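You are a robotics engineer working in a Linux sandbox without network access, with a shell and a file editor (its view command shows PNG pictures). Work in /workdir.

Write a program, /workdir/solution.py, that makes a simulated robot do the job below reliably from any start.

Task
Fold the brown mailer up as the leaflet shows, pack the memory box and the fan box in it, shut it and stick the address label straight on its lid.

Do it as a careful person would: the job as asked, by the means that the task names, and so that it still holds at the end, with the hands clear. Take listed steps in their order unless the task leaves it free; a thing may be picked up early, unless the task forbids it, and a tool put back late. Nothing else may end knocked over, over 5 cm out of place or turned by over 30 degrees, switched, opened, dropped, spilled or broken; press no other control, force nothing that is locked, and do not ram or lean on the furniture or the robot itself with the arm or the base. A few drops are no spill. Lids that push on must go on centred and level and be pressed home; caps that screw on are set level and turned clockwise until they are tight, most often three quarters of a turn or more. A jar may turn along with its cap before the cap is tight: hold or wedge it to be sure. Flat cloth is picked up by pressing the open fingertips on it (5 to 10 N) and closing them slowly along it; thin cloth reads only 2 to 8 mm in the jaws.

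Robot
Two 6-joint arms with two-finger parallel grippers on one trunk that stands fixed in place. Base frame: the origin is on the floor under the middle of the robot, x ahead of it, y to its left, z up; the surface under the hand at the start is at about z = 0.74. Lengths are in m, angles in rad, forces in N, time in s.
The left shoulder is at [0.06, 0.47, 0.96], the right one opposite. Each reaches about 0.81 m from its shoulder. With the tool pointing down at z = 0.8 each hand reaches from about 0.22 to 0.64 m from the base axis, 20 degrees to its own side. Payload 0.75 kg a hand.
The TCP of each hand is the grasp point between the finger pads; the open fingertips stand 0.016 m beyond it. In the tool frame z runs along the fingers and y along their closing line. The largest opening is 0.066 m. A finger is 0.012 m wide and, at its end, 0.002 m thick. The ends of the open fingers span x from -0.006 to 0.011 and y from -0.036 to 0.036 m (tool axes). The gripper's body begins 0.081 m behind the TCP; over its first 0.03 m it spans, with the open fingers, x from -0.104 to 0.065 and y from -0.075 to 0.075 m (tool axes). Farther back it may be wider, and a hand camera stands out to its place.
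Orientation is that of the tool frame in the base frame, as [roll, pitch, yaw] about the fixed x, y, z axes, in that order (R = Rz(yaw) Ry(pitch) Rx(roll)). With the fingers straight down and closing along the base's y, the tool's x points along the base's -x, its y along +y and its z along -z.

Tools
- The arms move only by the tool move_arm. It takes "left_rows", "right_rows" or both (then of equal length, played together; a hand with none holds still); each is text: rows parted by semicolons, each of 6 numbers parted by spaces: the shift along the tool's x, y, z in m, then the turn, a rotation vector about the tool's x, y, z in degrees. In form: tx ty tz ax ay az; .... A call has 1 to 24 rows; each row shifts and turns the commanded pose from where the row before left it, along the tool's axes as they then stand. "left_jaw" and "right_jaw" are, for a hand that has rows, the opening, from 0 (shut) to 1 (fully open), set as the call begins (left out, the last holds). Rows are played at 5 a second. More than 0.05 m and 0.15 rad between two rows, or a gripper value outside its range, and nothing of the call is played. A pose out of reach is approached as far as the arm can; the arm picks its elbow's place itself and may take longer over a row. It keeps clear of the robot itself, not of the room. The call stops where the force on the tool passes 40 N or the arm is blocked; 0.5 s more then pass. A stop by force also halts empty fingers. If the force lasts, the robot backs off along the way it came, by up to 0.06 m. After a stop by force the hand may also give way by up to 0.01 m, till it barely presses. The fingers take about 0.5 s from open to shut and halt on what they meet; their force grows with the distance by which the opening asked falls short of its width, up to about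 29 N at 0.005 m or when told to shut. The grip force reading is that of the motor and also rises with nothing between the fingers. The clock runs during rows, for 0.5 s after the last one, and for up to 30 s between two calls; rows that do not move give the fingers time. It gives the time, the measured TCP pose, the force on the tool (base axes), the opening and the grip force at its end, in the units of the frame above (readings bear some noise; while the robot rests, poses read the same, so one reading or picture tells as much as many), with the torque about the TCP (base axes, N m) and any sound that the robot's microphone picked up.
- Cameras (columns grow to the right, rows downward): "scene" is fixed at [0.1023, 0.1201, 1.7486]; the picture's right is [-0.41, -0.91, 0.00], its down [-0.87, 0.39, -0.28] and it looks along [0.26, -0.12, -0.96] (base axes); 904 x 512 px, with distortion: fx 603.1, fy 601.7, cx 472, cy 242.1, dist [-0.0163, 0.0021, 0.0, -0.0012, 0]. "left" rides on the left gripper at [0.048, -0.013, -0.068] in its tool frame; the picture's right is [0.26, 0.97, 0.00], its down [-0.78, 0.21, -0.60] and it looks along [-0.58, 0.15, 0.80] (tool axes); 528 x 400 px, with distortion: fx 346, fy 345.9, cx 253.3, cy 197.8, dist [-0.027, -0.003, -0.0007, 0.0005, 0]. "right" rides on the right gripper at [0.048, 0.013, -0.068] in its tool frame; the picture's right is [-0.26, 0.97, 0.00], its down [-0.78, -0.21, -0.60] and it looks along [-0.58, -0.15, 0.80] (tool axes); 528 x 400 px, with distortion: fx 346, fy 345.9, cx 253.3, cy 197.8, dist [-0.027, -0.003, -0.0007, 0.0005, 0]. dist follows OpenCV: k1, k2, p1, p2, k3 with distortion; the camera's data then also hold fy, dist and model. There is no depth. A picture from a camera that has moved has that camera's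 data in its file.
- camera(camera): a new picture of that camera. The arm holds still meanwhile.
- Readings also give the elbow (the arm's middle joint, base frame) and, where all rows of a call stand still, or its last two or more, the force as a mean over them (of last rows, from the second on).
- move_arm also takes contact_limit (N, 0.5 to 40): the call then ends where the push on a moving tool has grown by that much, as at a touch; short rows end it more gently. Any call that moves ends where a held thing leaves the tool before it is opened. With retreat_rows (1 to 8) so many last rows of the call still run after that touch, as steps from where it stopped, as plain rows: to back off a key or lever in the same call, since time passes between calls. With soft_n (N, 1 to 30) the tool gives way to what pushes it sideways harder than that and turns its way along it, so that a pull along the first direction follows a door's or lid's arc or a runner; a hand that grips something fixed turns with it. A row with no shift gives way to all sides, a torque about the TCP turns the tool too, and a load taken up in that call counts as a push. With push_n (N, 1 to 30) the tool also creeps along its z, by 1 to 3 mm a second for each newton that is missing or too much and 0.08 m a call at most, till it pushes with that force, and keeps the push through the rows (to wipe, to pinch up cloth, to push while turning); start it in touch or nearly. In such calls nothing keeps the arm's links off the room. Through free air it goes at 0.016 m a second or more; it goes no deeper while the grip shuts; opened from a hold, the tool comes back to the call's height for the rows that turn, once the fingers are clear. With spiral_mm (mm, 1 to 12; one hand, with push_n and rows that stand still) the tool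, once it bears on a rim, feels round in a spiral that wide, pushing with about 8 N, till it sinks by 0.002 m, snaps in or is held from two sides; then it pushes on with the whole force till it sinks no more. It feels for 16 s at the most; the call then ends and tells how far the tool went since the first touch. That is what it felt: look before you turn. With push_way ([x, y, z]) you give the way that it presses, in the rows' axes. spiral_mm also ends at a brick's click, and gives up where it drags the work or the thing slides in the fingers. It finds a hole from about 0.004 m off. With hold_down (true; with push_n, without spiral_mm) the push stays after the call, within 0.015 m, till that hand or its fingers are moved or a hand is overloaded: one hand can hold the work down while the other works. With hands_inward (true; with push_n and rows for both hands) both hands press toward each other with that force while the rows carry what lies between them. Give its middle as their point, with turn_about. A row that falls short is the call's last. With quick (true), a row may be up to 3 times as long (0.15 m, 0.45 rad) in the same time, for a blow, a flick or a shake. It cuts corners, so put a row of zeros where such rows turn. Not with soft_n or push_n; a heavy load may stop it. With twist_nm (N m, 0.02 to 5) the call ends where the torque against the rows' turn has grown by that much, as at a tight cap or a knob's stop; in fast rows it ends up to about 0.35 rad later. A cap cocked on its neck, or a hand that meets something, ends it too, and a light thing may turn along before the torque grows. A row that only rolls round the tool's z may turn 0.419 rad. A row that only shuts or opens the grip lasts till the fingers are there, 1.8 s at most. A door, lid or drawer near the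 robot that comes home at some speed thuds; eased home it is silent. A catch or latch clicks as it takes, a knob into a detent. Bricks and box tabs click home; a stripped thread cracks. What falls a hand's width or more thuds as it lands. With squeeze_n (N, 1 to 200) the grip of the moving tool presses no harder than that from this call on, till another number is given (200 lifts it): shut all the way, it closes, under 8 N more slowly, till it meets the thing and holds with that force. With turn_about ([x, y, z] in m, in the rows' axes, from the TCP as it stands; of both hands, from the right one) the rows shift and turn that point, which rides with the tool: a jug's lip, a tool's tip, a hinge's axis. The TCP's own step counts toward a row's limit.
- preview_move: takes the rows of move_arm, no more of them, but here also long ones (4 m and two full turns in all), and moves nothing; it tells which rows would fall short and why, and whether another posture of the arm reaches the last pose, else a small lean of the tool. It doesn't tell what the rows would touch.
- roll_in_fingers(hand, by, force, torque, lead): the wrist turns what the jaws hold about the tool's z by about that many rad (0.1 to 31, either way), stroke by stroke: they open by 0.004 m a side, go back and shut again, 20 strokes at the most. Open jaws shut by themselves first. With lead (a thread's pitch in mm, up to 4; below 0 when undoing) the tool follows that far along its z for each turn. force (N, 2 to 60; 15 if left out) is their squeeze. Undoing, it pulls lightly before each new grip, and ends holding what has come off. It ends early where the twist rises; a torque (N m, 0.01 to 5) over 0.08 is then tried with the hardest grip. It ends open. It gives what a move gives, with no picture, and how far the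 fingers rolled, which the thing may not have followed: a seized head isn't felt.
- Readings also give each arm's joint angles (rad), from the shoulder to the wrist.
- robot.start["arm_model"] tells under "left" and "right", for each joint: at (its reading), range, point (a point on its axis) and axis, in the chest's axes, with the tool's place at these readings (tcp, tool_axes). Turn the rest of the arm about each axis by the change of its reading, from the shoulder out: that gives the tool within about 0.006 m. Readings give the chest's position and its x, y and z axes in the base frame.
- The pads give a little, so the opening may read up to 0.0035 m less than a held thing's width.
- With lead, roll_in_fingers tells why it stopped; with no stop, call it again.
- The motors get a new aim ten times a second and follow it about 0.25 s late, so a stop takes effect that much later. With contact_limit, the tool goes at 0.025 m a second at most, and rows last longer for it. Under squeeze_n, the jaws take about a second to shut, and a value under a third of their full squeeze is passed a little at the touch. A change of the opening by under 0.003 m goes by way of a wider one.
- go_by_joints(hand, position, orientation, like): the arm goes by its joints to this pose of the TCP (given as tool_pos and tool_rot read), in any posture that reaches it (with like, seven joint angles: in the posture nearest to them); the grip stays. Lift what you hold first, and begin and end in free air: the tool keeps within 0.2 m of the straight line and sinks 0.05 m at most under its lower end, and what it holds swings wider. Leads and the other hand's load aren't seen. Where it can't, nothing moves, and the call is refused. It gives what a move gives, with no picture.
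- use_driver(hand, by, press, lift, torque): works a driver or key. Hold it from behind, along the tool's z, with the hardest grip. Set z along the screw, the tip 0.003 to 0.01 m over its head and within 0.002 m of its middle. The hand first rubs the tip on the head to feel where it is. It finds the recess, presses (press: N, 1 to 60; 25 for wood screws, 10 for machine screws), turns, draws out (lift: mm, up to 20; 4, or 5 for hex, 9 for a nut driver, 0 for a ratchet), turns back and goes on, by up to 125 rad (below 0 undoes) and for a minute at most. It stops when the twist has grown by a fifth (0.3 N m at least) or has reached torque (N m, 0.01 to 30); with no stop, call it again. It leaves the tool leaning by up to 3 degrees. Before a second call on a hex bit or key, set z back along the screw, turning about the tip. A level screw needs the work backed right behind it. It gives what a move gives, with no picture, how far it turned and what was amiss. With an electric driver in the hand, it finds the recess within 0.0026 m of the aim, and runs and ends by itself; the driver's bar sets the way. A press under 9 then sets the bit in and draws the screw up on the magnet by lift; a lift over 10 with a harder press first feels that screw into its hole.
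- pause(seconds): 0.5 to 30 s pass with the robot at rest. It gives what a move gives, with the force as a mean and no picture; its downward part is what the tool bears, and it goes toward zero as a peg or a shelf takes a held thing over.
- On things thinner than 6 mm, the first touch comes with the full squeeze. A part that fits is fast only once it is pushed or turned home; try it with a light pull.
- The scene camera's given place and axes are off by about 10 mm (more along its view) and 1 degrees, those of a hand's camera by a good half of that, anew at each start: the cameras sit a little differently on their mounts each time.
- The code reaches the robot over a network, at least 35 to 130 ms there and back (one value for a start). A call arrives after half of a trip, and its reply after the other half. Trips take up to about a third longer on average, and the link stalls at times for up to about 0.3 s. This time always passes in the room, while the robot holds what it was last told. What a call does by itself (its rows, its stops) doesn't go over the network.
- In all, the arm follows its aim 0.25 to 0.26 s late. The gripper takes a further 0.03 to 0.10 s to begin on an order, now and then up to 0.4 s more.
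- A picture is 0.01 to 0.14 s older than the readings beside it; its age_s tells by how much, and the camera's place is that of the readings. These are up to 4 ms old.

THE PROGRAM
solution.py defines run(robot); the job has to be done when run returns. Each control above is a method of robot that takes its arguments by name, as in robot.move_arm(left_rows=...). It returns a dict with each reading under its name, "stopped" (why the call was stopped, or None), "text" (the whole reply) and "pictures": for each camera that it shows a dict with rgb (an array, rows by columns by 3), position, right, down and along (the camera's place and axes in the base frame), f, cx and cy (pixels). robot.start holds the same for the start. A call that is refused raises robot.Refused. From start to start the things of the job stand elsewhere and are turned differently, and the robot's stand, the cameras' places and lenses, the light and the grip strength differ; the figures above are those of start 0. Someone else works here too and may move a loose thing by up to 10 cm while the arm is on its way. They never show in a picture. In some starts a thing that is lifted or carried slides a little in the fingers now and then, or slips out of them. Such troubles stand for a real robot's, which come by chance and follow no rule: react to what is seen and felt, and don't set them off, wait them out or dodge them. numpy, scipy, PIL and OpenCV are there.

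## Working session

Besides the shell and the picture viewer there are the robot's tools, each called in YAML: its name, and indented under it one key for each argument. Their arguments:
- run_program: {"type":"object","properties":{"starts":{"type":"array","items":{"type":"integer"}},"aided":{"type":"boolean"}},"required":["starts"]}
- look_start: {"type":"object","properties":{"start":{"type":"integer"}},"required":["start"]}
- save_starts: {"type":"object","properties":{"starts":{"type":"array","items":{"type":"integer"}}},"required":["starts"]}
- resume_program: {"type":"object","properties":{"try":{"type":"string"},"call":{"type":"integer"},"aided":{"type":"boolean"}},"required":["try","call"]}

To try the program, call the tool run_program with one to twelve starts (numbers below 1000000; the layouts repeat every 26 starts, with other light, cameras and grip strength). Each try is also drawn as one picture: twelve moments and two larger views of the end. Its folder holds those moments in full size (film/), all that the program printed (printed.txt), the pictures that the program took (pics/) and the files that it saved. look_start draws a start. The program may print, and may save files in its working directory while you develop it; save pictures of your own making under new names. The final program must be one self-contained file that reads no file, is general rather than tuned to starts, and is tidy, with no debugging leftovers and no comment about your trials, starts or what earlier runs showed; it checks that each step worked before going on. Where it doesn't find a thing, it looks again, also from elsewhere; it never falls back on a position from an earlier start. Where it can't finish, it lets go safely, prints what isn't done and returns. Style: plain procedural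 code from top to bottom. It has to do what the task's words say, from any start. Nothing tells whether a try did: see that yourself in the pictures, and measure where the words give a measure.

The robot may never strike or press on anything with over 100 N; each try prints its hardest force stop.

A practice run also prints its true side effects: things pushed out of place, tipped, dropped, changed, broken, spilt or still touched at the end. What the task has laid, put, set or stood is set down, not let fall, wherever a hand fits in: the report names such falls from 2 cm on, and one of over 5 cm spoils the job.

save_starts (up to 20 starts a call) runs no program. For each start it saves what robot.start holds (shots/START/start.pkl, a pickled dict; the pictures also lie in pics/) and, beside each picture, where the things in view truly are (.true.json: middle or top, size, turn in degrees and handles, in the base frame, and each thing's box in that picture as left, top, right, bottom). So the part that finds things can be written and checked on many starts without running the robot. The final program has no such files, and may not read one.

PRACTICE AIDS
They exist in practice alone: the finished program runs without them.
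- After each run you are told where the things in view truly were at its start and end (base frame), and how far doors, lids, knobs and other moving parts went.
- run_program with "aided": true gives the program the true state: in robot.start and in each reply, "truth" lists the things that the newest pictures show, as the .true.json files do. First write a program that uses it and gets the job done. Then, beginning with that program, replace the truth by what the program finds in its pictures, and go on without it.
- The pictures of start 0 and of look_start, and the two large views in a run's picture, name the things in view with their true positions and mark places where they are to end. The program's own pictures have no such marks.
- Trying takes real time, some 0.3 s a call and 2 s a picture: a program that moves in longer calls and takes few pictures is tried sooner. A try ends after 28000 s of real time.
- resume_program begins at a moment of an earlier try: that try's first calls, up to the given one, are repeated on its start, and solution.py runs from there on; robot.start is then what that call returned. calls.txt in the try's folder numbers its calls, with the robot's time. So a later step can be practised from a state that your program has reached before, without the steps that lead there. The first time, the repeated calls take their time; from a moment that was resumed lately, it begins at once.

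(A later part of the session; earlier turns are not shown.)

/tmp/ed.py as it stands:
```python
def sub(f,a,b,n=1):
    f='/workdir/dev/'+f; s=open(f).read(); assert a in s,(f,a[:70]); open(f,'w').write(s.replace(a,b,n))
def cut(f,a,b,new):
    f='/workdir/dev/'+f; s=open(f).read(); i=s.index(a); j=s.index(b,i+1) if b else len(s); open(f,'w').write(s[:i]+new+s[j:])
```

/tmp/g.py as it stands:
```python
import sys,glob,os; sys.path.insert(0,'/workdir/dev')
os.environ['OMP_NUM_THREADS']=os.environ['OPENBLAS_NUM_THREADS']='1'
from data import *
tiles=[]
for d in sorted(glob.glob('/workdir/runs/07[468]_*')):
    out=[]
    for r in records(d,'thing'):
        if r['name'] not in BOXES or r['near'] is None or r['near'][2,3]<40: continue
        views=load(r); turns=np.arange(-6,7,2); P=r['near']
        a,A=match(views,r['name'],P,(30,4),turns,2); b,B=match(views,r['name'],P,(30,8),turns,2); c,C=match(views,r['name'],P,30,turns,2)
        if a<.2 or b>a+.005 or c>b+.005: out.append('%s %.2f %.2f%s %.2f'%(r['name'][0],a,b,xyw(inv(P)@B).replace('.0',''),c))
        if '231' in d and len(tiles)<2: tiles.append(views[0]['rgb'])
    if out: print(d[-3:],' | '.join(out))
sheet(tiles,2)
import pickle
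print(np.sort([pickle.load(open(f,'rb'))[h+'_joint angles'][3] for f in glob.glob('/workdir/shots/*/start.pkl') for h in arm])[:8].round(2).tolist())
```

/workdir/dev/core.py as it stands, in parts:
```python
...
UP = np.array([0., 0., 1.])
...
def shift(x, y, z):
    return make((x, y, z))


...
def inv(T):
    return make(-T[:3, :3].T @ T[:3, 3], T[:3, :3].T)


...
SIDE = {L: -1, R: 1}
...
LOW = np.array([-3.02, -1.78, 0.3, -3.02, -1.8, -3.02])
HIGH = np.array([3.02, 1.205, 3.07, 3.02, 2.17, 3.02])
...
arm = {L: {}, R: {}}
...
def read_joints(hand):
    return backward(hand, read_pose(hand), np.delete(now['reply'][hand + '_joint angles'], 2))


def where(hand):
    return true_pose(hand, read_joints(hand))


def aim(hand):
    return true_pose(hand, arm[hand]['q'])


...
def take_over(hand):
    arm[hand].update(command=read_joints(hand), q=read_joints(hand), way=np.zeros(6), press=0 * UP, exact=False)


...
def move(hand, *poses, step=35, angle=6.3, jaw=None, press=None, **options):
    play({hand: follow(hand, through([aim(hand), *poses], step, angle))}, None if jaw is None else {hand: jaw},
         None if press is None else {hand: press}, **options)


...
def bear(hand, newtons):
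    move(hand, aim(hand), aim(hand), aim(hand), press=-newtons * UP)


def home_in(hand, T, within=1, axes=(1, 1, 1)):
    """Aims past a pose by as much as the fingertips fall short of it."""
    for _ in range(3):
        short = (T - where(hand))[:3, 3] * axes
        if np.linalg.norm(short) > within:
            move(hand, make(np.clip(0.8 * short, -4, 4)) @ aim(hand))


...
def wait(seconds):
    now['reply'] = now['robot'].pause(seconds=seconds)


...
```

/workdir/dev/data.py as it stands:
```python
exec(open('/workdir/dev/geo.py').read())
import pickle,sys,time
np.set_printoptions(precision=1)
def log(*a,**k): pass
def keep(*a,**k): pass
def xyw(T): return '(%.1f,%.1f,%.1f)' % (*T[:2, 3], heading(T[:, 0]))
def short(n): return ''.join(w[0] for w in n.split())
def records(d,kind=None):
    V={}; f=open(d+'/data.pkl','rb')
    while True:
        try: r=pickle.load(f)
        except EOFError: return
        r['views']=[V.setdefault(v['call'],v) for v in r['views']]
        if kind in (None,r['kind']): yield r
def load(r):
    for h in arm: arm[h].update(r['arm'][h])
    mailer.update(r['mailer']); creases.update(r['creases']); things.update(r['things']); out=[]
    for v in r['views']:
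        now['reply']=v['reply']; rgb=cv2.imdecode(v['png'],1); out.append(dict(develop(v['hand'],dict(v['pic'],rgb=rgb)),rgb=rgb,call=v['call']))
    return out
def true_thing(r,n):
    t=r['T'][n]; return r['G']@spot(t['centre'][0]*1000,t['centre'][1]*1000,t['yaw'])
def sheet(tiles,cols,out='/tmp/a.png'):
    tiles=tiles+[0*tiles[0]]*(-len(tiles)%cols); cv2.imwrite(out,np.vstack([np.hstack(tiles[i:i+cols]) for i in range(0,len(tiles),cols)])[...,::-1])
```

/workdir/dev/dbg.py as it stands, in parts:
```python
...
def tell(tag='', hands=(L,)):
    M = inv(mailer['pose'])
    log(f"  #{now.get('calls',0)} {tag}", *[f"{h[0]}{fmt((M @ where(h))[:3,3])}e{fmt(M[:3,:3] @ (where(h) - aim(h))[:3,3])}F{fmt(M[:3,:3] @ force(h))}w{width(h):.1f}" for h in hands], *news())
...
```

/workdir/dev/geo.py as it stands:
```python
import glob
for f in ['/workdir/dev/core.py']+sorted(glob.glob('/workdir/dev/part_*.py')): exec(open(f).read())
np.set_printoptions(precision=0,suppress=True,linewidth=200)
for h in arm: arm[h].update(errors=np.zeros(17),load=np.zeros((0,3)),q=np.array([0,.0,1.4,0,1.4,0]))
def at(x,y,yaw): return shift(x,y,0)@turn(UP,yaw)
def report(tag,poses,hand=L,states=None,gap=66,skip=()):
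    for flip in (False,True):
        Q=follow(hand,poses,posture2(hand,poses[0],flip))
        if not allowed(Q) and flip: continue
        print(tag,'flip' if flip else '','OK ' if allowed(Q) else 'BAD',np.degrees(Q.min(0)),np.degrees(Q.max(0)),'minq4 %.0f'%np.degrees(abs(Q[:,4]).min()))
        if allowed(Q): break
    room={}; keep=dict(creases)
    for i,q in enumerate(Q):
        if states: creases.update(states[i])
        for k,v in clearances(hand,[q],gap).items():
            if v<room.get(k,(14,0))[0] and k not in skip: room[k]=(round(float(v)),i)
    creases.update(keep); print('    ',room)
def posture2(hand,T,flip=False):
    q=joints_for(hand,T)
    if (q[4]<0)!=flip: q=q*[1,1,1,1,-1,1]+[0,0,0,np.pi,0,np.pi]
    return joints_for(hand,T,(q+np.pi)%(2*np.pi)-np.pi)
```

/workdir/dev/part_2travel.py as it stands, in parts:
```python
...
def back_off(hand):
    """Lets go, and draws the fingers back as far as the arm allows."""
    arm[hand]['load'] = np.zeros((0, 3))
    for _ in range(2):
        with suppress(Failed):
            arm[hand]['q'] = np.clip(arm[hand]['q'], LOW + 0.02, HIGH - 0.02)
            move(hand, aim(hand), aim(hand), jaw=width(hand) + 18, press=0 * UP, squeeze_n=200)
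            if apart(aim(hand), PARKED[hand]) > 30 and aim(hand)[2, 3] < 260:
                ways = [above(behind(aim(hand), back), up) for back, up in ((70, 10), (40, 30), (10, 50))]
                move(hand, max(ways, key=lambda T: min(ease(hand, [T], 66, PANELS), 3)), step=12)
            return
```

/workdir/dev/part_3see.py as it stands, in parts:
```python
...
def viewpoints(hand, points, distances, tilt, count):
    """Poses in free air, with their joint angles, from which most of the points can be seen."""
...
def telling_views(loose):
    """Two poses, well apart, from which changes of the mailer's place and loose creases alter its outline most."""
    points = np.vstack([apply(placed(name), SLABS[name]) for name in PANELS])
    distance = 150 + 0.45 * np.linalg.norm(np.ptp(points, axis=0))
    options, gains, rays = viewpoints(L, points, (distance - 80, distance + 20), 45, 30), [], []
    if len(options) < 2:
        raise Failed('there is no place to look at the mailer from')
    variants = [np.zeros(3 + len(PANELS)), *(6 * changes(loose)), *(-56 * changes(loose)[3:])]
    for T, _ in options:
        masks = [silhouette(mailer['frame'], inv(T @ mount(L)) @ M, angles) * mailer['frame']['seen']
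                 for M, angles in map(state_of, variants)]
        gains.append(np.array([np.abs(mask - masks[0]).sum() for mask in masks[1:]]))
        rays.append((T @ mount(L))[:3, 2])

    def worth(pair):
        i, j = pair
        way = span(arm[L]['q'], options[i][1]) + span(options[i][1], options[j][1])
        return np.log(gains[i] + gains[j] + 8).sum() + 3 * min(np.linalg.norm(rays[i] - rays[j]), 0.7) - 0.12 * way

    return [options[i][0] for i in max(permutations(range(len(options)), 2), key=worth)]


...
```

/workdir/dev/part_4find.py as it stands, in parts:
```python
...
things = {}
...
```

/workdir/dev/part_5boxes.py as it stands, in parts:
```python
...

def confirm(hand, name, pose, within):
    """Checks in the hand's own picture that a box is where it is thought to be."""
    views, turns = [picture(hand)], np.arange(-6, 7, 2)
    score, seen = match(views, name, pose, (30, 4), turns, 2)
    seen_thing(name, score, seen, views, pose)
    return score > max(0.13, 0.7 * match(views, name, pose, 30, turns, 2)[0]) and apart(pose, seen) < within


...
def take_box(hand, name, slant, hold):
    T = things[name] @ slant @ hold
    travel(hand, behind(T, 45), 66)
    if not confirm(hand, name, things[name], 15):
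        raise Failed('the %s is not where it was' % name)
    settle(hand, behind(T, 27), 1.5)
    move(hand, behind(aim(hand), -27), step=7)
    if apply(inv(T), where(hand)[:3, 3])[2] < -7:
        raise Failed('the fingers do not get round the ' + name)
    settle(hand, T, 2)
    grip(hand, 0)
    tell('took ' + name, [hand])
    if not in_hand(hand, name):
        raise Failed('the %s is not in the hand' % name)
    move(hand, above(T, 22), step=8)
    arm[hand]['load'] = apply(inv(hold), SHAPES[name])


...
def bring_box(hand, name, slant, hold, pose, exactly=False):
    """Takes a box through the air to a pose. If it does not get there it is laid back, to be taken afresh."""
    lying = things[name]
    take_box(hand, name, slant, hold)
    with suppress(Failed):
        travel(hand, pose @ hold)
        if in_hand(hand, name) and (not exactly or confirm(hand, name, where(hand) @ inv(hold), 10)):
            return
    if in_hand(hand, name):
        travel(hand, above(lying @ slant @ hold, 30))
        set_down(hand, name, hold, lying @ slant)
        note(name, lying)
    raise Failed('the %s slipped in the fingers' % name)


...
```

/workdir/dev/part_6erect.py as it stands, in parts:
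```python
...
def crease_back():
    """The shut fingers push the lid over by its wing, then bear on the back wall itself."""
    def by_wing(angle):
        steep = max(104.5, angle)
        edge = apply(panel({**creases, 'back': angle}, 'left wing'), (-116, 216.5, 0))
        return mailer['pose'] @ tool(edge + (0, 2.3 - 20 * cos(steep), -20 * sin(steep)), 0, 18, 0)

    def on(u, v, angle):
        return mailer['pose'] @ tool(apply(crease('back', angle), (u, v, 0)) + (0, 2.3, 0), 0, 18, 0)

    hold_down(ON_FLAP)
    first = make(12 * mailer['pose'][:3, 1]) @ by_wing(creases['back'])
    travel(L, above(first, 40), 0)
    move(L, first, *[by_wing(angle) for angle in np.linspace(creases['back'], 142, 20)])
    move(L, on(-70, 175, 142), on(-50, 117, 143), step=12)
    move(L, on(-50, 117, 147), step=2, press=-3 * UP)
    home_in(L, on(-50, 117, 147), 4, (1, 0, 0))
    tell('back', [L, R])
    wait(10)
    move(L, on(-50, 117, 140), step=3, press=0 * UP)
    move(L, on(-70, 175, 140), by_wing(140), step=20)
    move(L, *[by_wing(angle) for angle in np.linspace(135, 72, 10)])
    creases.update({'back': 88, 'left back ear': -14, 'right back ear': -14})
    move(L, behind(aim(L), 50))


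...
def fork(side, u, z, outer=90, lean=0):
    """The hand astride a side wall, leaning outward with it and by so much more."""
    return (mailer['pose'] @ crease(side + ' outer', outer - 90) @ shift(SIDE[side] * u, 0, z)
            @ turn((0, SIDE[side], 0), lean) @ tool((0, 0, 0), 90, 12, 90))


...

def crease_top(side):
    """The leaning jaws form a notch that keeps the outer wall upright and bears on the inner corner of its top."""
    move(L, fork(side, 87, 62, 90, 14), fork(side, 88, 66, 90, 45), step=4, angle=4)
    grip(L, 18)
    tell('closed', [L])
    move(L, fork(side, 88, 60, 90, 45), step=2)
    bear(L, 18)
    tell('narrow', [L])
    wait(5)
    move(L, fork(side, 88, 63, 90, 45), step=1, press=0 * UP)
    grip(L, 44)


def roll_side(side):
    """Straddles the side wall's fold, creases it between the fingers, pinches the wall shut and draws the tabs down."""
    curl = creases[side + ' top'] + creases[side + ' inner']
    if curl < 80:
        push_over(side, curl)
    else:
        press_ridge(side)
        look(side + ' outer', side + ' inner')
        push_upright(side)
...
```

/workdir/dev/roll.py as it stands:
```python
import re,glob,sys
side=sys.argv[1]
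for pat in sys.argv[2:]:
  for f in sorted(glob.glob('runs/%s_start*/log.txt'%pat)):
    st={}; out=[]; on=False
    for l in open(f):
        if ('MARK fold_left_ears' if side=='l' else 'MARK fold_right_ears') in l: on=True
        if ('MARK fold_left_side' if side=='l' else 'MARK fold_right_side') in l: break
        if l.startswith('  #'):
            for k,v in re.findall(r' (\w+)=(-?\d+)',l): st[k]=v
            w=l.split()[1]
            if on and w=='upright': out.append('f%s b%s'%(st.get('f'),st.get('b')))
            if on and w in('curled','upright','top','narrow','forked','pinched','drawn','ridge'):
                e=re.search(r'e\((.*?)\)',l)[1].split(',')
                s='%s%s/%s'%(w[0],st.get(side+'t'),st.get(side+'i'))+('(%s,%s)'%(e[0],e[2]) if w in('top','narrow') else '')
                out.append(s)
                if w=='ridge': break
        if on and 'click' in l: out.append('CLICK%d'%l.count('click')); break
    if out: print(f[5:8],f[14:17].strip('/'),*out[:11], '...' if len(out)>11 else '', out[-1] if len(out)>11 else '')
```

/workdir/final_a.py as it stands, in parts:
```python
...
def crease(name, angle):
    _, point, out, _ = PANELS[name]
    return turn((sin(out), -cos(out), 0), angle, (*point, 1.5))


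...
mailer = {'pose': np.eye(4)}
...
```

```bash
cd /workdir && for r in 078_start202 078_start213 078_start219; do echo == $r; sed -n '/MARK fold_left_ears/,/MARK fold_left_side/p' runs/$r/log.txt | sed -n '/upright/,$p' | cut -c1-120 | head -24; done
```

```text
== 078_start202
  #296 upright l(-100,3,87)e(7,3,1)F(-3,6,-3)w44.3 b=86 lfe=89 lbe=89 lo=89 lt=32 li=27
  #297 top l(-98,3,67)e(1,3,3)F(2,0,9)w44.1 lt=70 li=50
  #299 closed l(-89,1,67)e(-1,1,1)F(3,-6,5)w19.0 lt=62 li=40
  #301 narrow l(-88,-1,57)e(-0,-1,-3)F(4,4,21)w20.4 lt=75 li=66
  #306 forked l(-75,2,21)e(2,2,0)F(-0,-1,4)w37.9 lt=80 li=72
  #308 pinched l(-89,1,22)e(1,1,-1)F(2,-4,1)w7.8 lt=68 li=112
  #310 drawn l(-89,1,16)e(2,1,3)F(2,-3,20)w9.2 lt=74 li=106
  #312 pinched l(-89,1,23)e(1,1,-1)F(0,1,0)w8.3
  #314 drawn l(-90,2,19)e(2,2,6)F(2,-3,24)w8.5
  #316 pinched l(-90,1,23)e(0,1,-1)F(-1,3,-0)w8.4
  #318 drawn l(-90,2,22)e(2,2,9)F(3,-9,33)w8.4 lt=77
#326 look 0.81 1.5s moved (-2.5,-0.2,-0.1) err (-2.0,0.1,-0.6)t0 lo=92 li=65 
  !! 332 {'heard': 'click, click'}
  #333 ridge l(-88,-16,70)e(1,3,10)F(1,-3,36)w58.0 lt=89 li=91
MARK fold_left_side 336 clock 686 cpu 38 pics 48
== 078_start213
  #317 upright l(-98,-1,85)e(9,-1,-1)F(-2,2,-3)w43.9 lfe=90 lo=90 lt=36 li=25
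  #318 top l(-97,1,67)e(2,1,3)F(1,1,7)w44.2 lo=86 lt=72 li=43
  #320 closed l(-90,1,69)e(-2,1,3)F(1,-2,6)w17.1 lt=58 li=32
  #322 narrow l(-88,-2,55)e(-0,-2,-5)F(2,5,21)w21.1 lt=78 li=64
  #327 forked l(-76,1,21)e(1,1,0)F(1,1,3)w37.6 li=73
  #329 pinched l(-90,0,22)e(0,0,-1)F(3,-3,4)w8.7 lo=90 lt=69 li=111
  #331 drawn l(-90,1,13)e(1,1,-0)F(1,2,18)w9.1
  #333 pinched l(-89,-0,24)e(1,-0,-0)F(0,-2,1)w8.6
  #335 drawn l(-90,1,20)e(2,1,7)F(2,-7,26)w8.7
  #337 pinched l(-90,-0,24)e(0,-0,-0)F(-2,3,-1)w8.2
  #339 drawn l(-90,1,19)e(2,1,6)F(2,-6,27)w8.1 lt=73 li=107
#347 look 0.83 1.4s moved (-0.8,-0.3,-0.0) err (-1.6,-0.8,0.5)t0 lo=91 li=65 rbe=-14/-1 BAD
  #354 ridge l(-88,-7,71)e(-1,1,-2)F(-1,2,20)w57.8 lt=78 li=101
  !! 355 {'heard': 'click, click'}
MARK fold_left_side 357 clock 740 cpu 40 pics 48
== 078_start219
  #320 upright l(-98,-1,85)e(9,-1,-1)F(-1,2,-4)w43.7 lfe=90 lbe=90 lo=90 lt=34 li=28
  #321 top l(-98,1,67)e(2,1,3)F(2,1,7)w43.9 lo=86 lt=71 li=46
  #323 closed l(-89,2,69)e(-1,2,3)F(1,-4,5)w16.6 lo=90 lt=56 li=33
  #325 narrow l(-89,-2,56)e(-1,-2,-4)F(-0,9,22)w19.9 lt=77 li=65
  #330 forked l(-76,1,23)e(1,1,2)F(-1,2,4)w37.9 lt=84
  #332 pinched l(-89,-1,23)e(1,-1,-0)F(1,-3,2)w7.9 b=86 lt=69 li=111
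  #334 drawn l(-89,-0,16)e(2,-0,3)F(1,0,19)w9.1 lt=76 li=104
  #336 pinched l(-89,-2,24)e(1,-2,-0)F(-0,1,1)w8.4
  #338 drawn l(-90,-0,18)e(2,-0,5)F(3,-4,25)w8.6
  #340 pinched l(-89,-3,24)e(1,-3,-0)F(-1,1,0)w8.1
  !! 342 {'heard': 'click, click'}
  #342 drawn l(-90,-2,22)e(2,-2,9)F(4,-10,36)w8.1 lt=80 li=100
#350 look 0.87 0.9s moved (-0.1,0.6,-0.0) err (-1.4,-0.0,0.1)t0 lo=90 li=90 
MARK fold_left_side 351 clock 700 cpu 40 pics 50
```

```bash
cd /workdir && for r in 078_start220 078_start221 078_start228 078_start231 076_start158 078_start197 078_start223; do echo == $r; sed -n '/MARK fold_left_ears/,/MARK fold_left_side/p' runs/$r/log.txt | grep -E ' (top|closed|narrow|forked) |!!' | cut -c1-130 | head -5; done; python3 dev/roll.py l 067 068
```

```text
== 078_start220
  #311 top l(-98,1,67)e(2,1,3)F(2,1,8)w44.5 lo=86 lt=69 li=49
  !! 313 {'stopped': 'stopped in row 2 (left hand): the held thing left the tool; the commanded pose is now the measured one'}
  #314 closed l(-91,2,67)e(-3,2,1)F(-0,-2,2)w18.7 lt=64 li=37
  #316 narrow l(-93,2,64)e(-5,2,4)F(1,5,27)w21.2 lt=69 li=48
  !! 318 {'stopped': 'stopped in row 3 (left hand): the held thing left the tool; the commanded pose is now the measured one'}
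== 078_start221
  #325 top l(-98,2,66)e(2,2,2)F(1,-0,7)w44.1 lo=87 lt=73 li=49
  !! 327 {'stopped': 'stopped in row 2 (left hand): the held thing left the tool; the commanded pose is now the measured one'}
  #328 closed l(-92,3,71)e(-4,3,5)F(1,-4,4)w18.0 lo=90 lt=48 li=28
  #330 narrow l(-95,5,65)e(-7,5,5)F(1,4,27)w21.3 lt=64
  #335 forked l(-76,5,25)e(1,5,4)F(-0,2,3)w38.0 lt=89 li=60
== 078_start228
  #334 top l(-99,1,67)e(0,1,2)F(1,1,8)w44.2 lo=86 lt=69 li=50
  !! 336 {'stopped': 'stopped in row 2 (left hand): the held thing left the tool; the commanded pose is now the measured one'}
  #337 closed l(-90,2,68)e(-2,2,2)F(-0,-2,3)w18.2 lt=58 li=35
  !! 339 {'stopped': 'stopped in row 2 (left hand): the held thing left the tool; the commanded pose is now the measured one'}
  #340 narrow l(-94,4,63)e(-6,4,3)F(2,5,25)w20.6 lt=71 li=48
== 078_start231
  #315 top l(-99,2,66)e(0,2,2)F(1,-0,9)w44.3 lt=75 li=50
  !! 317 {'stopped': 'stopped in row 2 (left hand): the held thing left the tool; the commanded pose is now the measured one'}
  #318 closed l(-91,2,67)e(-3,2,1)F(-2,1,1)w18.4 lo=86 lt=64 li=35
  #320 narrow l(-94,3,64)e(-6,3,4)F(0,5,26)w21.1 lt=72 li=42
  #325 forked l(-76,5,26)e(1,5,5)F(0,2,4)w37.7 b=86 lt=91 li=59
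== 076_start158
  #317 top l(-99,2,66)e(1,2,1)F(2,1,9)w44.2 lo=87 lt=77 li=49
  !! 319 {'stopped': 'stopped in row 2 (left hand): the held thing left the tool; the commanded pose is now the measured one'}
  #320 closed l(-91,2,68)e(-3,2,2)F(0,-2,2)w17.4 lt=68 li=35
  #322 narrow l(-95,3,65)e(-7,3,5)F(-0,7,27)w21.4 lo=84 lt=74 li=40
  #327 forked l(-76,4,26)e(1,4,5)F(0,1,4)w38.1 f=87 lo=89 lt=95 li=54
== 078_start197
  #323 top l(-99,2,66)e(1,2,2)F(1,0,7)w43.4 lo=87 lt=76 li=47
  #325 closed l(-89,2,68)e(-1,2,2)F(1,-5,4)w18.7 lt=62 li=38
  #327 narrow l(-90,-1,56)e(-2,-1,-4)F(4,4,22)w20.9 lt=88 li=55
  #332 forked l(-76,3,23)e(1,3,2)F(-1,2,6)w38.3 lo=90 lt=96
  !! 340 {'heard': 'click, click'}
== 078_start223
  #320 top l(-98,2,68)e(1,2,4)F(2,1,7)w44.1 lo=87 lt=75 li=45
  #322 closed l(-89,1,69)e(-1,1,3)F(3,-5,5)w17.5 lt=65 li=32
  #324 narrow l(-89,-1,58)e(-1,-1,-2)F(4,5,22)w20.8 lt=82 li=59
  #329 forked l(-76,1,22)e(1,1,1)F(-1,1,4)w37.8 b=87 lt=94
  !! 333 {'heard': 'click, click'}
067 82 c54/12 f87 b85 u29/26 t71/46(-1,2) f89/60 p71/109 CLICK2  
067 84 c54/14 f83 b86 u32/25 t71/44(-0,3) f83/67 p70/110 d73/107 p73/107 d76/104 p76/104 d76/104 ... d76/104
067 85 c61/7 f87 b90 u34/20 t79/38(1,2) f89/61 p70/110 CLICK2  
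067 86 c50/22 f82 b89 u31/28 t71/47(1,2) f77/75 p69/111 d69/111 p69/111 d72/111 p72/111 d72/111 ... u45/69
067 87 c62/6 f83 b90 u40/21 t74/44(3,1) f74/76 p69/111 d69/111 p69/111 d69/111 p69/111 d69/111 ... d68/112
067 88 c56/14 f83 b87 u34/27 t78/53(2,2) f86/66 p68/112 CLICK2  
067 89 c54/14 f82 b85 u32/27 t74/46(-0,2) f79/72 p69/111 d72/108 p72/108 d72/108 p72/108 d72/108 ... d76/105
067 90 c51/16 f83 b90 u32/28 t72/50(2,2) f72/77 p69/111 d69/111 p69/111 d69/111 p69/111 d69/111 ... t25/89(14,15)
068 106 c55/11 f86 b90 u30/25 t72/45(-0,4) n91/58(0,6) f91/58 p69/111 CLICK2  
068 110 c50/17 f82 b89 u31/26 t70/46(1,2) n80/72(0,3) f80/72 p69/111 d78/103 p78/103 d78/103 CLICK2  
068 112 c52/17 f84 b86 u28/27 t69/48(-0,3) n86/66(-1,3) f86/66 p69/111 d79/102 p79/102 CLICK2  
068 79 c58/7 f86 b90 u35/23 t74/42(1,3) n88/62(0,4) f91/59 p70/110 CLICK2  
068 85 c54/15 f83 b90 u29/26 t74/46(-0,2) n89/63(-1,6) f93/55 p72/109 CLICK2  
068 91 c56/10 f82 b88 u35/26 t75/44(1,2) n83/75(-1,2) f83/67 p69/111 CLICK2  
068 92 c55/10 f83 b89 u30/25 t74/48(1,2) n87/65(0,4) f87/61 p69/111 CLICK2  
068 93 c60/7 f86 b87 u36/23 t79/41(1,3) n89/62(0,4) f92/58 p70/110 CLICK2  
068 94 c54/12 f86 b90 u29/26 t72/46(-0,3) n88/64(-1,3) f88/60 p73/108 CLICK2  
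068 96 c44/23 f86 b89 u23/28 t68/50(-1,3) n88/65(1,2) f88/61 p70/110 d80/100 CLICK2  
068 97 c49/21 f82 b90 u30/28 t72/48(0,2) n85/69(1,2) f85/66 p70/110 CLICK2  
```

```bash
cd /workdir && sed -i "s/^    out=\[\]$/    out=[]\n    if not os.path.exists(d+'\/data.pkl'): continue/" /tmp/g.py && timeout 560 python3 /tmp/g.py; grep -n "fan box" runs/078_start231/log.txt | tail -22 | cut -c1-150
```

```text
179 f 0.19 0.19(-2,0,-2) 0.19
223 f 0.49 0.50(6,8,2) 0.50
231 f 0.10 0.12(-6,-8,2) 0.12 | f 0.12 0.12(-6,-6,2) 0.12 | f 0.13 0.13(-2,-4,-4) 0.13 | f 0.11 0.11(-4,-6,2) 0.11 | f 0.12 0.12(-2,-4,-2) 0.13
[0.47, 0.55, 0.65, 0.66, 0.68, 0.71, 0.75, 0.81]
124:  #641 seen fan box 0.95 (393.6,-20.5,61.5) err (1.1,-0.9,-0.1) z11 t0
125:  #644 seen fan box 0.23 off(0.0,0.0,-0.0) err (1.1,-0.9,-0.1) z11 t0
126:  #654 took fan box l(383,-185,6)e(-2,-1,-0)F(-6,-1,3)w50.3
127:  #658 seen fan box 0.12 off(-2.0,-4.0,-2.0) err (-0.0,-5.5,-1.5) z100 t9
128:  #664 set fan box l(382,-184,6)e(-2,-2,-2)F(-13,-4,5)w50.3
129:>> Trying again: the fan box slipped in the fingers
131:  #678 seen fan box 0.94 (395.0,-20.1,62.0) err (0.8,-1.5,0.4) z11 t0
132:  #681 seen fan box 0.94 (395.0,-20.1,61.5) err (0.8,-1.5,-0.1) z11 t0
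133:  #684 seen fan box 0.02 off(12.0,-4.0,4.0) err (108.3,2.2,3.9) z11 t0
134:>> Trying again: the fan box is not where it was
136:  #696 seen fan box 0.13 (407.8,-28.3,55.5) err (95.1,-8.9,-6.1) z11 t0
137:  #706 seen fan box 0.87 (354.5,-109.9,61.5) err (-1.9,-0.9,-0.1) z11 t0
138:  #709 seen fan box 0.97 (355.0,-109.0,62.0) err (-0.9,-0.9,0.4) z11 t0
139:  #712 seen fan box 0.46 off(0.0,0.0,0.0) err (-0.9,-0.9,0.4) z11 t0
140:  #718 took fan box r(455,-249,6)e(1,-1,-2)F(4,-4,2)w50.1
141:  #725 set fan box r(306,-247,17)e(-13,1,23)F(6,-9,21)w49.9
142:  #731 seen fan box 0.92 (309.0,34.0,89.5) err (0.4,-0.3,-1.1) z11 t0
143:  #734 seen fan box 0.82 off(0.0,0.0,2.0) err (0.4,-0.3,0.9) z11 t0
144:  #742 took fan box l(307,-246,8)e(1,-2,2)F(-1,1,2)w50.2
145:  #747 seen fan box 0.55 off(2.0,4.0,2.0) err (4.8,4.3,0.5) z99 t8
146:  #752 set fan box l(-1,-5,18)e(-2,-2,0)F(-2,-3,2)w50.2 M(0,-4,-0)t0
148:  #764 seen fan box 0.75 (437.6,403.0,-70.1) err (0.7,0.0,0.3) z14 t0
```

View /tmp/a.png

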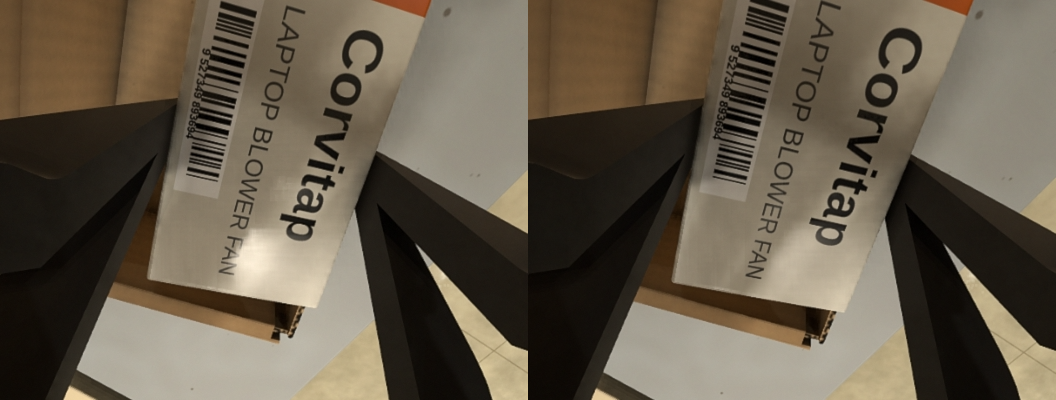

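```bash
cd /workdir && sed -n '/MARK fold_right_wing/,$p' runs/078_start231/log.txt | cut -c1-130 | head -30; sed -n '143,160p' runs/078_start231/log.txt | cut -c1-130; grep -h "seen .* box .* off" runs/07[468]*/log.txt | awk '{z=$(NF-1); sub("z","",z); print (z>40?"air":"tab"), $3, $5}' | sort -k1,2 -k3n | awk '{k=$1" "$2; if(n[k]++<14) s[k]=s[k]" "$3} END{for(k in s) print k, n[k], s[k]}'
```

```text
MARK fold_right_wing 461 clock 1003 cpu 56 pics 62
#480 look 0.86 0.9s moved (-3.5,-0.3,-0.2) err (-0.5,0.5,0.2)t0 
  #483 seen fan box 0.92 (395.1,-17.9,61.0) err (1.0,-1.5,0.4) z11 t0
  #486 seen fan box 0.24 off(-2.0,0.0,-0.0) err (-1.0,-1.5,0.4) z11 t0
  #495 took fan box l(384,-181,9)e(3,-0,2)F(-4,-2,2)w50.1 rw=95
  #499 seen fan box 0.10 off(-6.0,-4.0,0.0) err (-4.3,-4.0,-0.6) z94 t9
  #505 set fan box l(383,-183,12)e(2,-5,6)F(-9,-3,11)w50.1
>> Trying again: the fan box slipped in the fingers
#516 look 0.86 0.4s moved (0.1,-0.8,0.0) err (-0.3,-0.3,0.3)t0 
  #519 seen fan box 0.92 (394.6,-18.7,60.5) err (0.9,-1.0,-0.1) z11 t0
  #522 seen fan box 0.94 (394.6,-18.7,61.0) err (0.9,-1.0,0.4) z11 t0
  #525 seen fan box 0.22 off(-2.0,-0.0,-0.0) err (-1.1,-1.0,0.4) z11 t0
  #535 took fan box l(384,-181,8)e(-1,-1,-3)F(-10,-4,0)w50.4
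  #539 seen fan box 0.12 off(-6.0,-4.0,2.0) err (-4.5,-5.4,3.5) z96 t9
  #545 set fan box l(383,-181,8)e(-2,-2,-1)F(-3,0,6)w50.4
>> Trying again: the fan box slipped in the fingers
#556 look 0.87 0.4s moved (0.1,0.3,0.0) err (-0.2,-0.0,0.3)t0 
  #559 seen fan box 0.92 (394.1,-19.6,61.5) err (-0.1,-1.0,0.9) z11 t0
  #562 seen fan box 0.94 (394.1,-19.6,61.0) err (-0.1,-1.0,0.4) z11 t0
  #565 seen fan box 0.23 off(0.0,0.0,-0.0) err (-0.1,-1.0,0.4) z11 t0
  #574 took fan box l(383,-184,6)e(-1,-3,-2)F(-10,-4,3)w50.1
  #578 seen fan box 0.13 off(-2.0,-4.0,-4.0) err (-1.3,-5.5,-3.6) z99 t9
  #584 set fan box l(383,-186,6)e(-0,-4,-2)F(-1,0,4)w50.1
>> Trying again: the fan box slipped in the fingers
#595 look 0.87 0.4s moved (0.0,0.2,0.0) err (-0.2,0.1,0.3)t0 
  #598 seen fan box 0.83 (391.9,-19.5,60.5) err (0.7,-0.3,-0.1) z11 t0
  #601 seen fan box 0.95 (392.7,-20.0,61.0) err (0.7,-1.3,0.4) z11 t0
  #604 seen fan box 0.26 off(0.0,0.0,-0.0) err (0.7,-1.3,0.4) z11 t0
  #614 took fan box l(383,-183,5)e(-2,-0,-3)F(1,1,4)w50.3
  #618 seen fan box 0.11 off(-4.0,-4.0,2.0) err (-1.7,-4.6,1.4) z97 t9
  #734 seen fan box 0.82 off(0.0,0.0,2.0) err (0.4,-0.3,0.9) z11 t0
  #742 took fan box l(307,-246,8)e(1,-2,2)F(-1,1,2)w50.2
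  #747 seen fan box 0.55 off(2.0,4.0,2.0) err (4.8,4.3,0.5) z99 t8
  #752 set fan box l(-1,-5,18)e(-2,-2,0)F(-2,-3,2)w50.2 M(0,-4,-0)t0
#761 look 0.91 0.9s moved (-0.1,-8.6,0.7) err (-0.8,-0.3,-0.0)t0 
  #764 seen fan box 0.75 (437.6,403.0,-70.1) err (0.7,0.0,0.3) z14 t0
  #768 seen memory box 0.85 (495.0,-50.0,-89.5) err (2.2,-0.1,-0.1) z8 t0
  #771 seen memory box 0.53 off(-2.0,0.0,-0.0) err (0.2,-0.1,-0.1) z8 t0
  #781 took memory box r(444,-94,9)e(0,2,2)F(-1,1,0)w44.2
  #788 set memory box r(307,-239,10)e(-0,1,-0)F(4,-4,2)w44.2
         ~~~~^^
  File "solution.py", line 1948, in pack
    with attempt():
         ~~~~~~~^^
    return next(self.gen)
  File "solution.py", line 968, in attempt
    raise Failed('it did not work in several tries')
tab memory 2  0.38 0.42
air fan 18  0.10 0.11 0.12 0.13 0.44 0.46 0.49 0.51 0.52 0.53 0.54 0.55 0.56 0.56
tab fan 91  0.02 0.02 0.07 0.12 0.13 0.19 0.22 0.23 0.23 0.24 0.25 0.25 0.26 0.26
air memory 98  0.09 0.17 0.24 0.25 0.26 0.28 0.28 0.28 0.30 0.31 0.31 0.32 0.32 0.33
```

```bash
cd /workdir && grep -E "^ *(718|719|720|721|722|723|724|725|726|727) " runs/078_start231/calls.txt | cut -c1-220; ls runs/078_start231; grep -h " set .* box" runs/07[1468]*/log.txt | grep -oE "[lr]\([^)]*\)e\([^)]*\)F\([^)]*\)" | awk -F'e\\(' '{split($2,a,/[,)]/); if (a[1]^2+a[2]^2+a[3]^2>64) print}' ; grep -c " set .* box" runs/07[1468]*/log.txt | awk -F: '{s+=$2} END{print s}'; sed -n 1,162p dev/part_4find.py | sed -n '/^def locate/,/^def find_things/p'; cat dev/data.py
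```

```text
718 1383.9 s move_arm
719 1385.2 s move_arm
720 1387.3 s move_arm
721 1388.6 s move_arm
722 1389.4 s move_arm
723 1390.2 s move_arm
724 1391.1 s move_arm
725 1392.1 s move_arm
726 1393.3 s move_arm
727 1394.8 s move_arm
calls.txt
data.pkl
film
film.png
log.txt
pics
printed.txt
solution.py
state_find_mailer.pkl
state_find_things.pkl
state_fold_back.pkl
state_fold_front.pkl
state_fold_left_ears.pkl
state_fold_left_side.pkl
state_fold_right_ears.pkl
state_fold_right_side.pkl
state_fold_right_wing.pkl
state_make_room.pkl
l(304,-248,13)e(6,2,9)F(-4,-1,15)
r(306,-251,13)e(-7,-3,9)F(1,-7,13)
r(322,-128,12)e(-2,-0,8)F(4,-5,19)
l(383,-183,12)e(2,-5,6)F(-9,-3,11)
r(306,-247,17)e(-13,1,23)F(6,-9,21)
174
def locate(hand, name):
    """Looks straight down on a thing; tells whether it still lies where it was thought to."""
    park(OTHER[hand])
    before = things[name]
    view = view_of(hand, apply(before, 1.3 * SHAPES[name]), (230, 280), 8)
    score, pose = search([view], name, before, 40, 30)
    seen_thing(name, score, pose, [view])
    if score > LOOKS[name][1]:
        note(name, pose)
        return apart(before, pose) < 25
    survey(name)
    return False


def find_mailer():
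    views = calibrate()
    score, things['table'] = match(views, 'table', spot(500, 160, 0), 140, np.arange(-6, 7), 5)
    log('table %.2f' % score, xyw(things['table']))
    if score < LOOKS['table'][1]:
        raise Failed('the edges of the table are not seen')
    obstacles['beyond'] = hull(apply(things['table'], solid(oblong(-62, 300, 545, 800), 0, 125)))
    obstacles['wall'] = hull(apply(things['table'], solid(oblong(255, 600, -900, 900), -100, 900)))
    inside = silhouette(views[0], inv(views[0]['over']), FLAT) * views[0]['seen'] > 0
    mailer['brown'] = np.median(views[0]['brown'][inside])
    mailer['frame'] = shrunk(views[3])


def find_things():
exec(open('/workdir/dev/geo.py').read())
import pickle,sys,time
np.set_printoptions(precision=1)
def log(*a,**k): pass
def keep(*a,**k): pass
def xyw(T): return '(%.1f,%.1f,%.1f)' % (*T[:2, 3], heading(T[:, 0]))
def short(n): return ''.join(w[0] for w in n.split())
def records(d,kind=None):
    V={}; f=open(d+'/data.pkl','rb')
    while True:
        try: r=pickle.load(f)
        except EOFError: return
        r['views']=[V.setdefault(v['call'],v) for v in r['views']]
        if kind in (None,r['kind']): yield r
def load(r):
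    for h in arm: arm[h].update(r['arm'][h])
    mailer.update(r['mailer']); creases.update(r['creases']); things.update(r['things']); out=[]
    for v in r['views']:
        now['reply']=v['reply']; rgb=cv2.imdecode(v['png'],1); out.append(dict(develop(v['hand'],dict(v['pic'],rgb=rgb)),rgb=rgb,call=v['call']))
    return out
def true_thing(r,n):
    t=r['T'][n]; return r['G']@spot(t['centre'][0]*1000,t['centre'][1]*1000,t['yaw'])
def sheet(tiles,cols,out='/tmp/a.png'):
    tiles=tiles+[0*tiles[0]]*(-len(tiles)%cols); cv2.imwrite(out,np.vstack([np.hstack(tiles[i:i+cols]) for i in range(0,len(tiles),cols)])[...,::-1])
```

```bash
cd /workdir && grep -E "seen memory box 0\.(09|17) off" runs/07[468]*/log.txt | cut -c1-170
cd dev && cat > _e.py <<'E'
from ed import *
sub('part_3see.py', """    options, gains, rays = viewpoints(L, points, (distance - 80, distance + 20), 45, 30), [], []
""", """    options, gains, rays = [], [], []
    for nearest in distance + np.array([-80, 0, 80]):
        if len(options) < 10:
            options += viewpoints(L, points, (nearest, nearest + 100), 45, 30)
""")
sub('core.py', """    arm[hand].update(command=read_joints(hand), q=read_joints(hand), way=np.zeros(6), press=0 * UP, exact=False)
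""", """    q = read_joints(hand)
    arm[hand].update(command=q, q=np.clip(q, LOW + 0.02, HIGH - 0.02), way=np.zeros(6), press=0 * UP, exact=False)
""")
sub('part_2travel.py', """            arm[hand]['q'] = np.clip(arm[hand]['q'], LOW + 0.02, HIGH - 0.02)
""", "")
sub('part_5boxes.py', "def confirm(hand, name, pose, within):", "def confirm(hand, name, pose, within, likeness):")
sub('part_5boxes.py', "score > max(0.13, 0.7", "score > max(likeness, 0.7")
sub('part_5boxes.py', "confirm(hand, name, things[name], 15)", "confirm(hand, name, things[name], 15, 0.13)")
sub('part_5boxes.py', "where(hand) @ inv(hold), 10)", "where(hand) @ inv(hold), 10, 0.05)")
sub('part_6erect.py', """    home_in(L, on(-50, 117, 147), 4, (1, 0, 0))
    tell('back', [L, R])
    wait(10)
""", """    inward = (mailer['pose'] @ crease('back', 147))[:3, 2]
    for _ in range(4):
        wait(2)
        tell('back %.1f' % ((aim(L) - where(L))[:3, 3] @ inward), [L])
        if (aim(L) - where(L))[:3, 3] @ inward > 2.5:
            move(L, aim(L), press=arm[L]['press'] + 2.5 * inward)
    wait(5)
    tell('back', [L, R])
""")
cut('part_6erect.py', 'def crease_top(side):', 'def roll_side(side):', '''def crease_top(side):
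    """The hand rolls outward over the fold: one fingertip props the outer wall, the other pad bears on its top."""
    path = [fork(side, 76, 66, 90, lean) @ shift(0, SIDE[side] * 22, 0) for lean in np.linspace(20, 66, 9)]
    move(L, *path)
    tell('closed', [L])
    bear(L, 17)
    tell('narrow', [L])
    wait(5)
    tell('narrow', [L])
    move(L, *path[::-1], press=0 * UP)


''')
E
python3 _e.py; cd ..; grep -h " back l" runs/07[468]*/log.txt | cut -c1-150 | head -40
```

```text
runs/076_start190/log.txt:  #108 seen memory box 0.09 off(-24.0,-2.0,0.0) err (-35.5,51.9,-0.6) z8 t0
runs/078_start228/log.txt:  #501 seen memory box 0.17 off(30.0,-4.0,2.0) err (-27.6,-21.8,1.7) z8 t0
  #225 back l(-52,11,42)e(-2,10,6)F(-0,10,2)w0.3 r(205,-2,5)e(3,-3,-3)F(-4,2,25)w65.8 b=141 lbe=-10 lt=1 li=28 rbe=-10
  #233 back l(-53,9,43)e(-3,-0,7)F(-7,-6,26)w0.1 r(206,-10,3)e(5,-3,-6)F(-9,4,23)w66.1 M(2,5,-1)t0 b=145 lbe=-17 lo=0 lt=1 li=28 rbe=-17
  #248 back l(-52,10,43)e(-2,1,7)F(-5,-7,28)w0.0 r(211,-5,4)e(3,-1,-5)F(-4,1,23)w65.7 M(1,5,-1)t0 b=145 lbe=-17 lo=0 lt=1 li=28 rbe=-17
  #217 back l(-54,9,43)e(-4,-0,8)F(-6,-7,26)w0.0 r(206,0,3)e(3,-3,-5)F(-7,2,24)w65.9 M(1,3,-1)t0 b=144 lbe=-14 lo=0 lt=1 li=28 rbe=-14
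  #260 back l(-55,12,42)e(-5,3,7)F(-5,-7,27)w0.0 r(205,-6,4)e(5,-2,-4)F(-9,3,24)w65.9 M(2,8,-2)t0 b=145 lbe=-17 lt=1 li=27 rbe=-17
  #225 back l(-53,10,42)e(-3,1,6)F(-6,-6,27)w0.0 r(206,-8,2)e(7,-4,-8)F(-7,2,24)w66.1 M(2,6,-2)t0 b=145 lbe=-17 lo=0 lt=1 li=28 rbe=-17
  #251 back l(-53,9,42)e(-3,-0,6)F(-6,-7,25)w0.1 r(207,-8,4)e(6,-2,-5)F(-6,3,24)w66.2 M(2,5,-1)t0 b=145 lbe=-16 lo=0 lt=1 li=28 rbe=-8
  #294 back l(-52,11,43)e(-2,10,7)F(-1,11,1)w0.1 r(208,-6,5)e(5,-4,-4)F(-4,2,26)w65.8 b=143 lbe=-16 lo=1 lt=1 li=28 rbe=-16
  #211 back l(-54,9,42)e(-4,-0,6)F(-7,-9,30)w0.0 r(207,2,5)e(6,-1,-7)F(-6,2,24)w65.8 M(2,6,-1)t0 b=146 lbe=-18 lo=0 lt=1 li=28 rbe=-18
  #192 back l(-55,9,41)e(-5,-0,6)F(-5,-8,26)w0.0 r(208,-8,4)e(5,-4,-5)F(-6,3,26)w65.5 M(1,4,-1)t0 b=145 lbe=-18 lo=1 lt=1 li=28 rbe=-18
  #212 back l(-53,6,42)e(-3,-2,6)F(-6,-10,26)w0.0 r(206,0,5)e(5,-2,-5)F(-9,4,24)w65.9 M(2,2,-0)t0 b=146 lbe=-18 lo=1 lt=1 li=28 rbe=-18
  #221 back l(-49,11,42)e(1,10,6)F(1,10,2)w0.1 r(206,-8,3)e(3,-3,-3)F(-5,3,25)w66.3 b=142 lbe=-13 lo=1 lt=1 li=27 rbe=-13
  #204 back l(-56,9,42)e(-6,0,6)F(-6,-7,26)w0.1 r(208,1,5)e(3,-0,-3)F(-5,2,22)w65.6 M(1,5,-1)t0 b=146 lbe=-19 lt=1 li=28 rbe=-19
  #192 back l(-52,11,42)e(-2,2,6)F(-6,-8,25)w0.1 r(207,-6,3)e(4,-2,-5)F(-6,3,21)w66.1 M(2,7,-1)t0 b=145 lbe=-17 lo=0 lt=1 li=28 rbe=-17
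  #197 back l(-53,12,42)e(-3,11,6)F(-1,11,1)w0.0 r(208,-7,4)e(5,-5,-6)F(-2,2,25)w65.5 M(0,3,-1)t0 b=144 lbe=-16 lt=1 li=28 rbe=-16
  #199 back l(-51,11,41)e(-1,13,6)F(-0,10,3)w0.1 r(207,-3,4)e(4,-4,-5)F(-2,1,23)w66.3 b=144 lbe=-16 lt=1 li=28 rbe=-16
  #207 back l(-52,13,42)e(-2,4,7)F(-7,-6,25)w0.0 r(205,-4,5)e(6,-2,-3)F(-3,0,22)w66.1 M(3,8,-2)t0 b=145 lbe=-17 lo=1 lt=1 li=28 rbe=-17
  #200 back l(-52,12,41)e(-2,11,5)F(-1,10,2)w0.0 r(207,-12,5)e(3,-5,-3)F(-4,1,24)w66.0 M(1,3,-1)t0 b=144 lbe=-16 lt=1 li=28 rbe=-9
  #243 back l(-55,11,43)e(-5,2,7)F(-6,-11,29)w0.1 r(210,-0,3)e(7,0,-5)F(-8,6,21)w65.9 M(1,6,-2)t0 b=145 lbe=-17 lo=0 lt=1 li=28 rbe=-17
  #201 back l(-54,12,42)e(-4,7,6)F(-5,2,10)w0.2 r(209,-2,4)e(7,-3,-7)F(-6,3,20)w65.9 M(2,9,-2)t0 b=145 lbe=-19 lo=0 lt=1 li=28 rbe=-19
  #207 back l(-49,8,43)e(1,11,7)F(2,10,3)w0.0 r(208,-9,4)e(7,-4,-7)F(-5,3,22)w65.9 M(2,3,-1)t0 b=144 lbe=-16 lo=1 lt=1 li=28 rbe=-16
  #209 back l(-55,10,42)e(-5,1,7)F(-5,-7,25)w0.0 r(208,-1,5)e(3,-1,-2)F(-8,3,23)w66.0 M(2,5,-1)t0 b=145 lbe=-16 lo=0 lt=1 li=28 rbe=-16
  #265 back l(-55,7,42)e(-5,-2,6)F(-6,-8,28)w0.0 r(208,0,4)e(5,-3,-4)F(-9,4,20)w66.0 M(1,4,-0)t0 b=145 lbe=-17 lo=0 lt=1 li=28 rbe=-17
  #217 back l(-56,8,42)e(-6,-0,6)F(-7,-7,28)w0.0 r(210,5,4)e(4,0,-3)F(-6,3,23)w66.0 M(1,5,-2)t0 b=145 lbe=-17 lo=0 lt=1 li=28 rbe=-17
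  #222 back l(-54,12,42)e(-4,3,7)F(-7,-7,27)w0.2 r(208,-12,4)e(6,-1,-6)F(-3,2,21)w66.1 M(1,7,-2)t0 b=146 lbe=-18 lt=1 li=28
  #193 back l(-54,10,42)e(-4,2,7)F(-7,-5,24)w0.0 r(209,0,2)e(7,-2,-8)F(-5,2,20)w66.0 M(2,7,-2)t0 b=145 lbe=-17 lo=0 lt=1 li=28 rbe=-17
  #229 back l(-55,9,43)e(-5,-0,7)F(-5,-5,24)w0.1 r(208,0,4)e(4,-1,-3)F(-6,2,22)w65.9 M(1,3,-1)t0 b=144 lbe=-15 lo=0 lt=1 li=27 rbe=-15
  #214 back l(-50,13,40)e(0,8,4)F(2,9,1)w0.0 r(207,-19,4)e(5,-2,-5)F(-3,3,22)w65.9 b=140 lbe=-8 lo=0 lt=1 li=28
  #239 back l(-52,11,42)e(-2,10,6)F(-0,11,3)w0.0 r(209,-1,4)e(6,-1,-4)F(-4,3,24)w65.7 b=143 lbe=-14 lt=1 li=28 rbe=-14
  #218 back l(-54,11,42)e(-4,2,6)F(-5,-6,26)w0.0 r(211,-4,3)e(6,-2,-6)F(-10,6,19)w65.9 M(2,7,-2)t0 b=145 lbe=-16 lo=0 lt=1 li=27 rbe=-16
  #207 back l(-52,11,42)e(-2,2,6)F(-7,-10,27)w0.1 r(210,-5,4)e(5,0,-4)F(-5,3,22)w65.9 M(1,7,-1)t0 b=145 lbe=-17 lo=1 lt=1 li=28 rbe=-17
  #222 back l(-52,11,43)e(-2,10,7)F(1,10,2)w0.0 r(207,-6,4)e(4,-3,-5)F(-1,1,24)w65.9 b=142 lbe=-12 lo=1 lt=1 li=28 rbe=-12
  #218 back l(-55,11,42)e(-5,2,6)F(-8,-9,28)w0.1 r(205,-2,5)e(2,-2,-2)F(-8,3,22)w66.0 M(2,7,-2)t0 b=146 lbe=-20 lo=0 lt=1 li=28 rbe=-20
  #231 back l(-51,13,42)e(-1,12,6)F(1,10,2)w0.2 r(207,-9,4)e(6,-5,-7)F(-3,1,22)w65.9 M(2,4,-2)t0 b=144 lbe=-16 lo=1 lt=1 li=27 rbe=-16
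  #206 back l(-56,9,42)e(-6,-0,7)F(-6,-8,25)w0.0 r(207,-4,6)e(3,-3,-3)F(-3,1,23)w66.0 M(1,4,-2)t0 b=145 lbe=-17 lo=1 lt=1 li=28 rbe=-17
```

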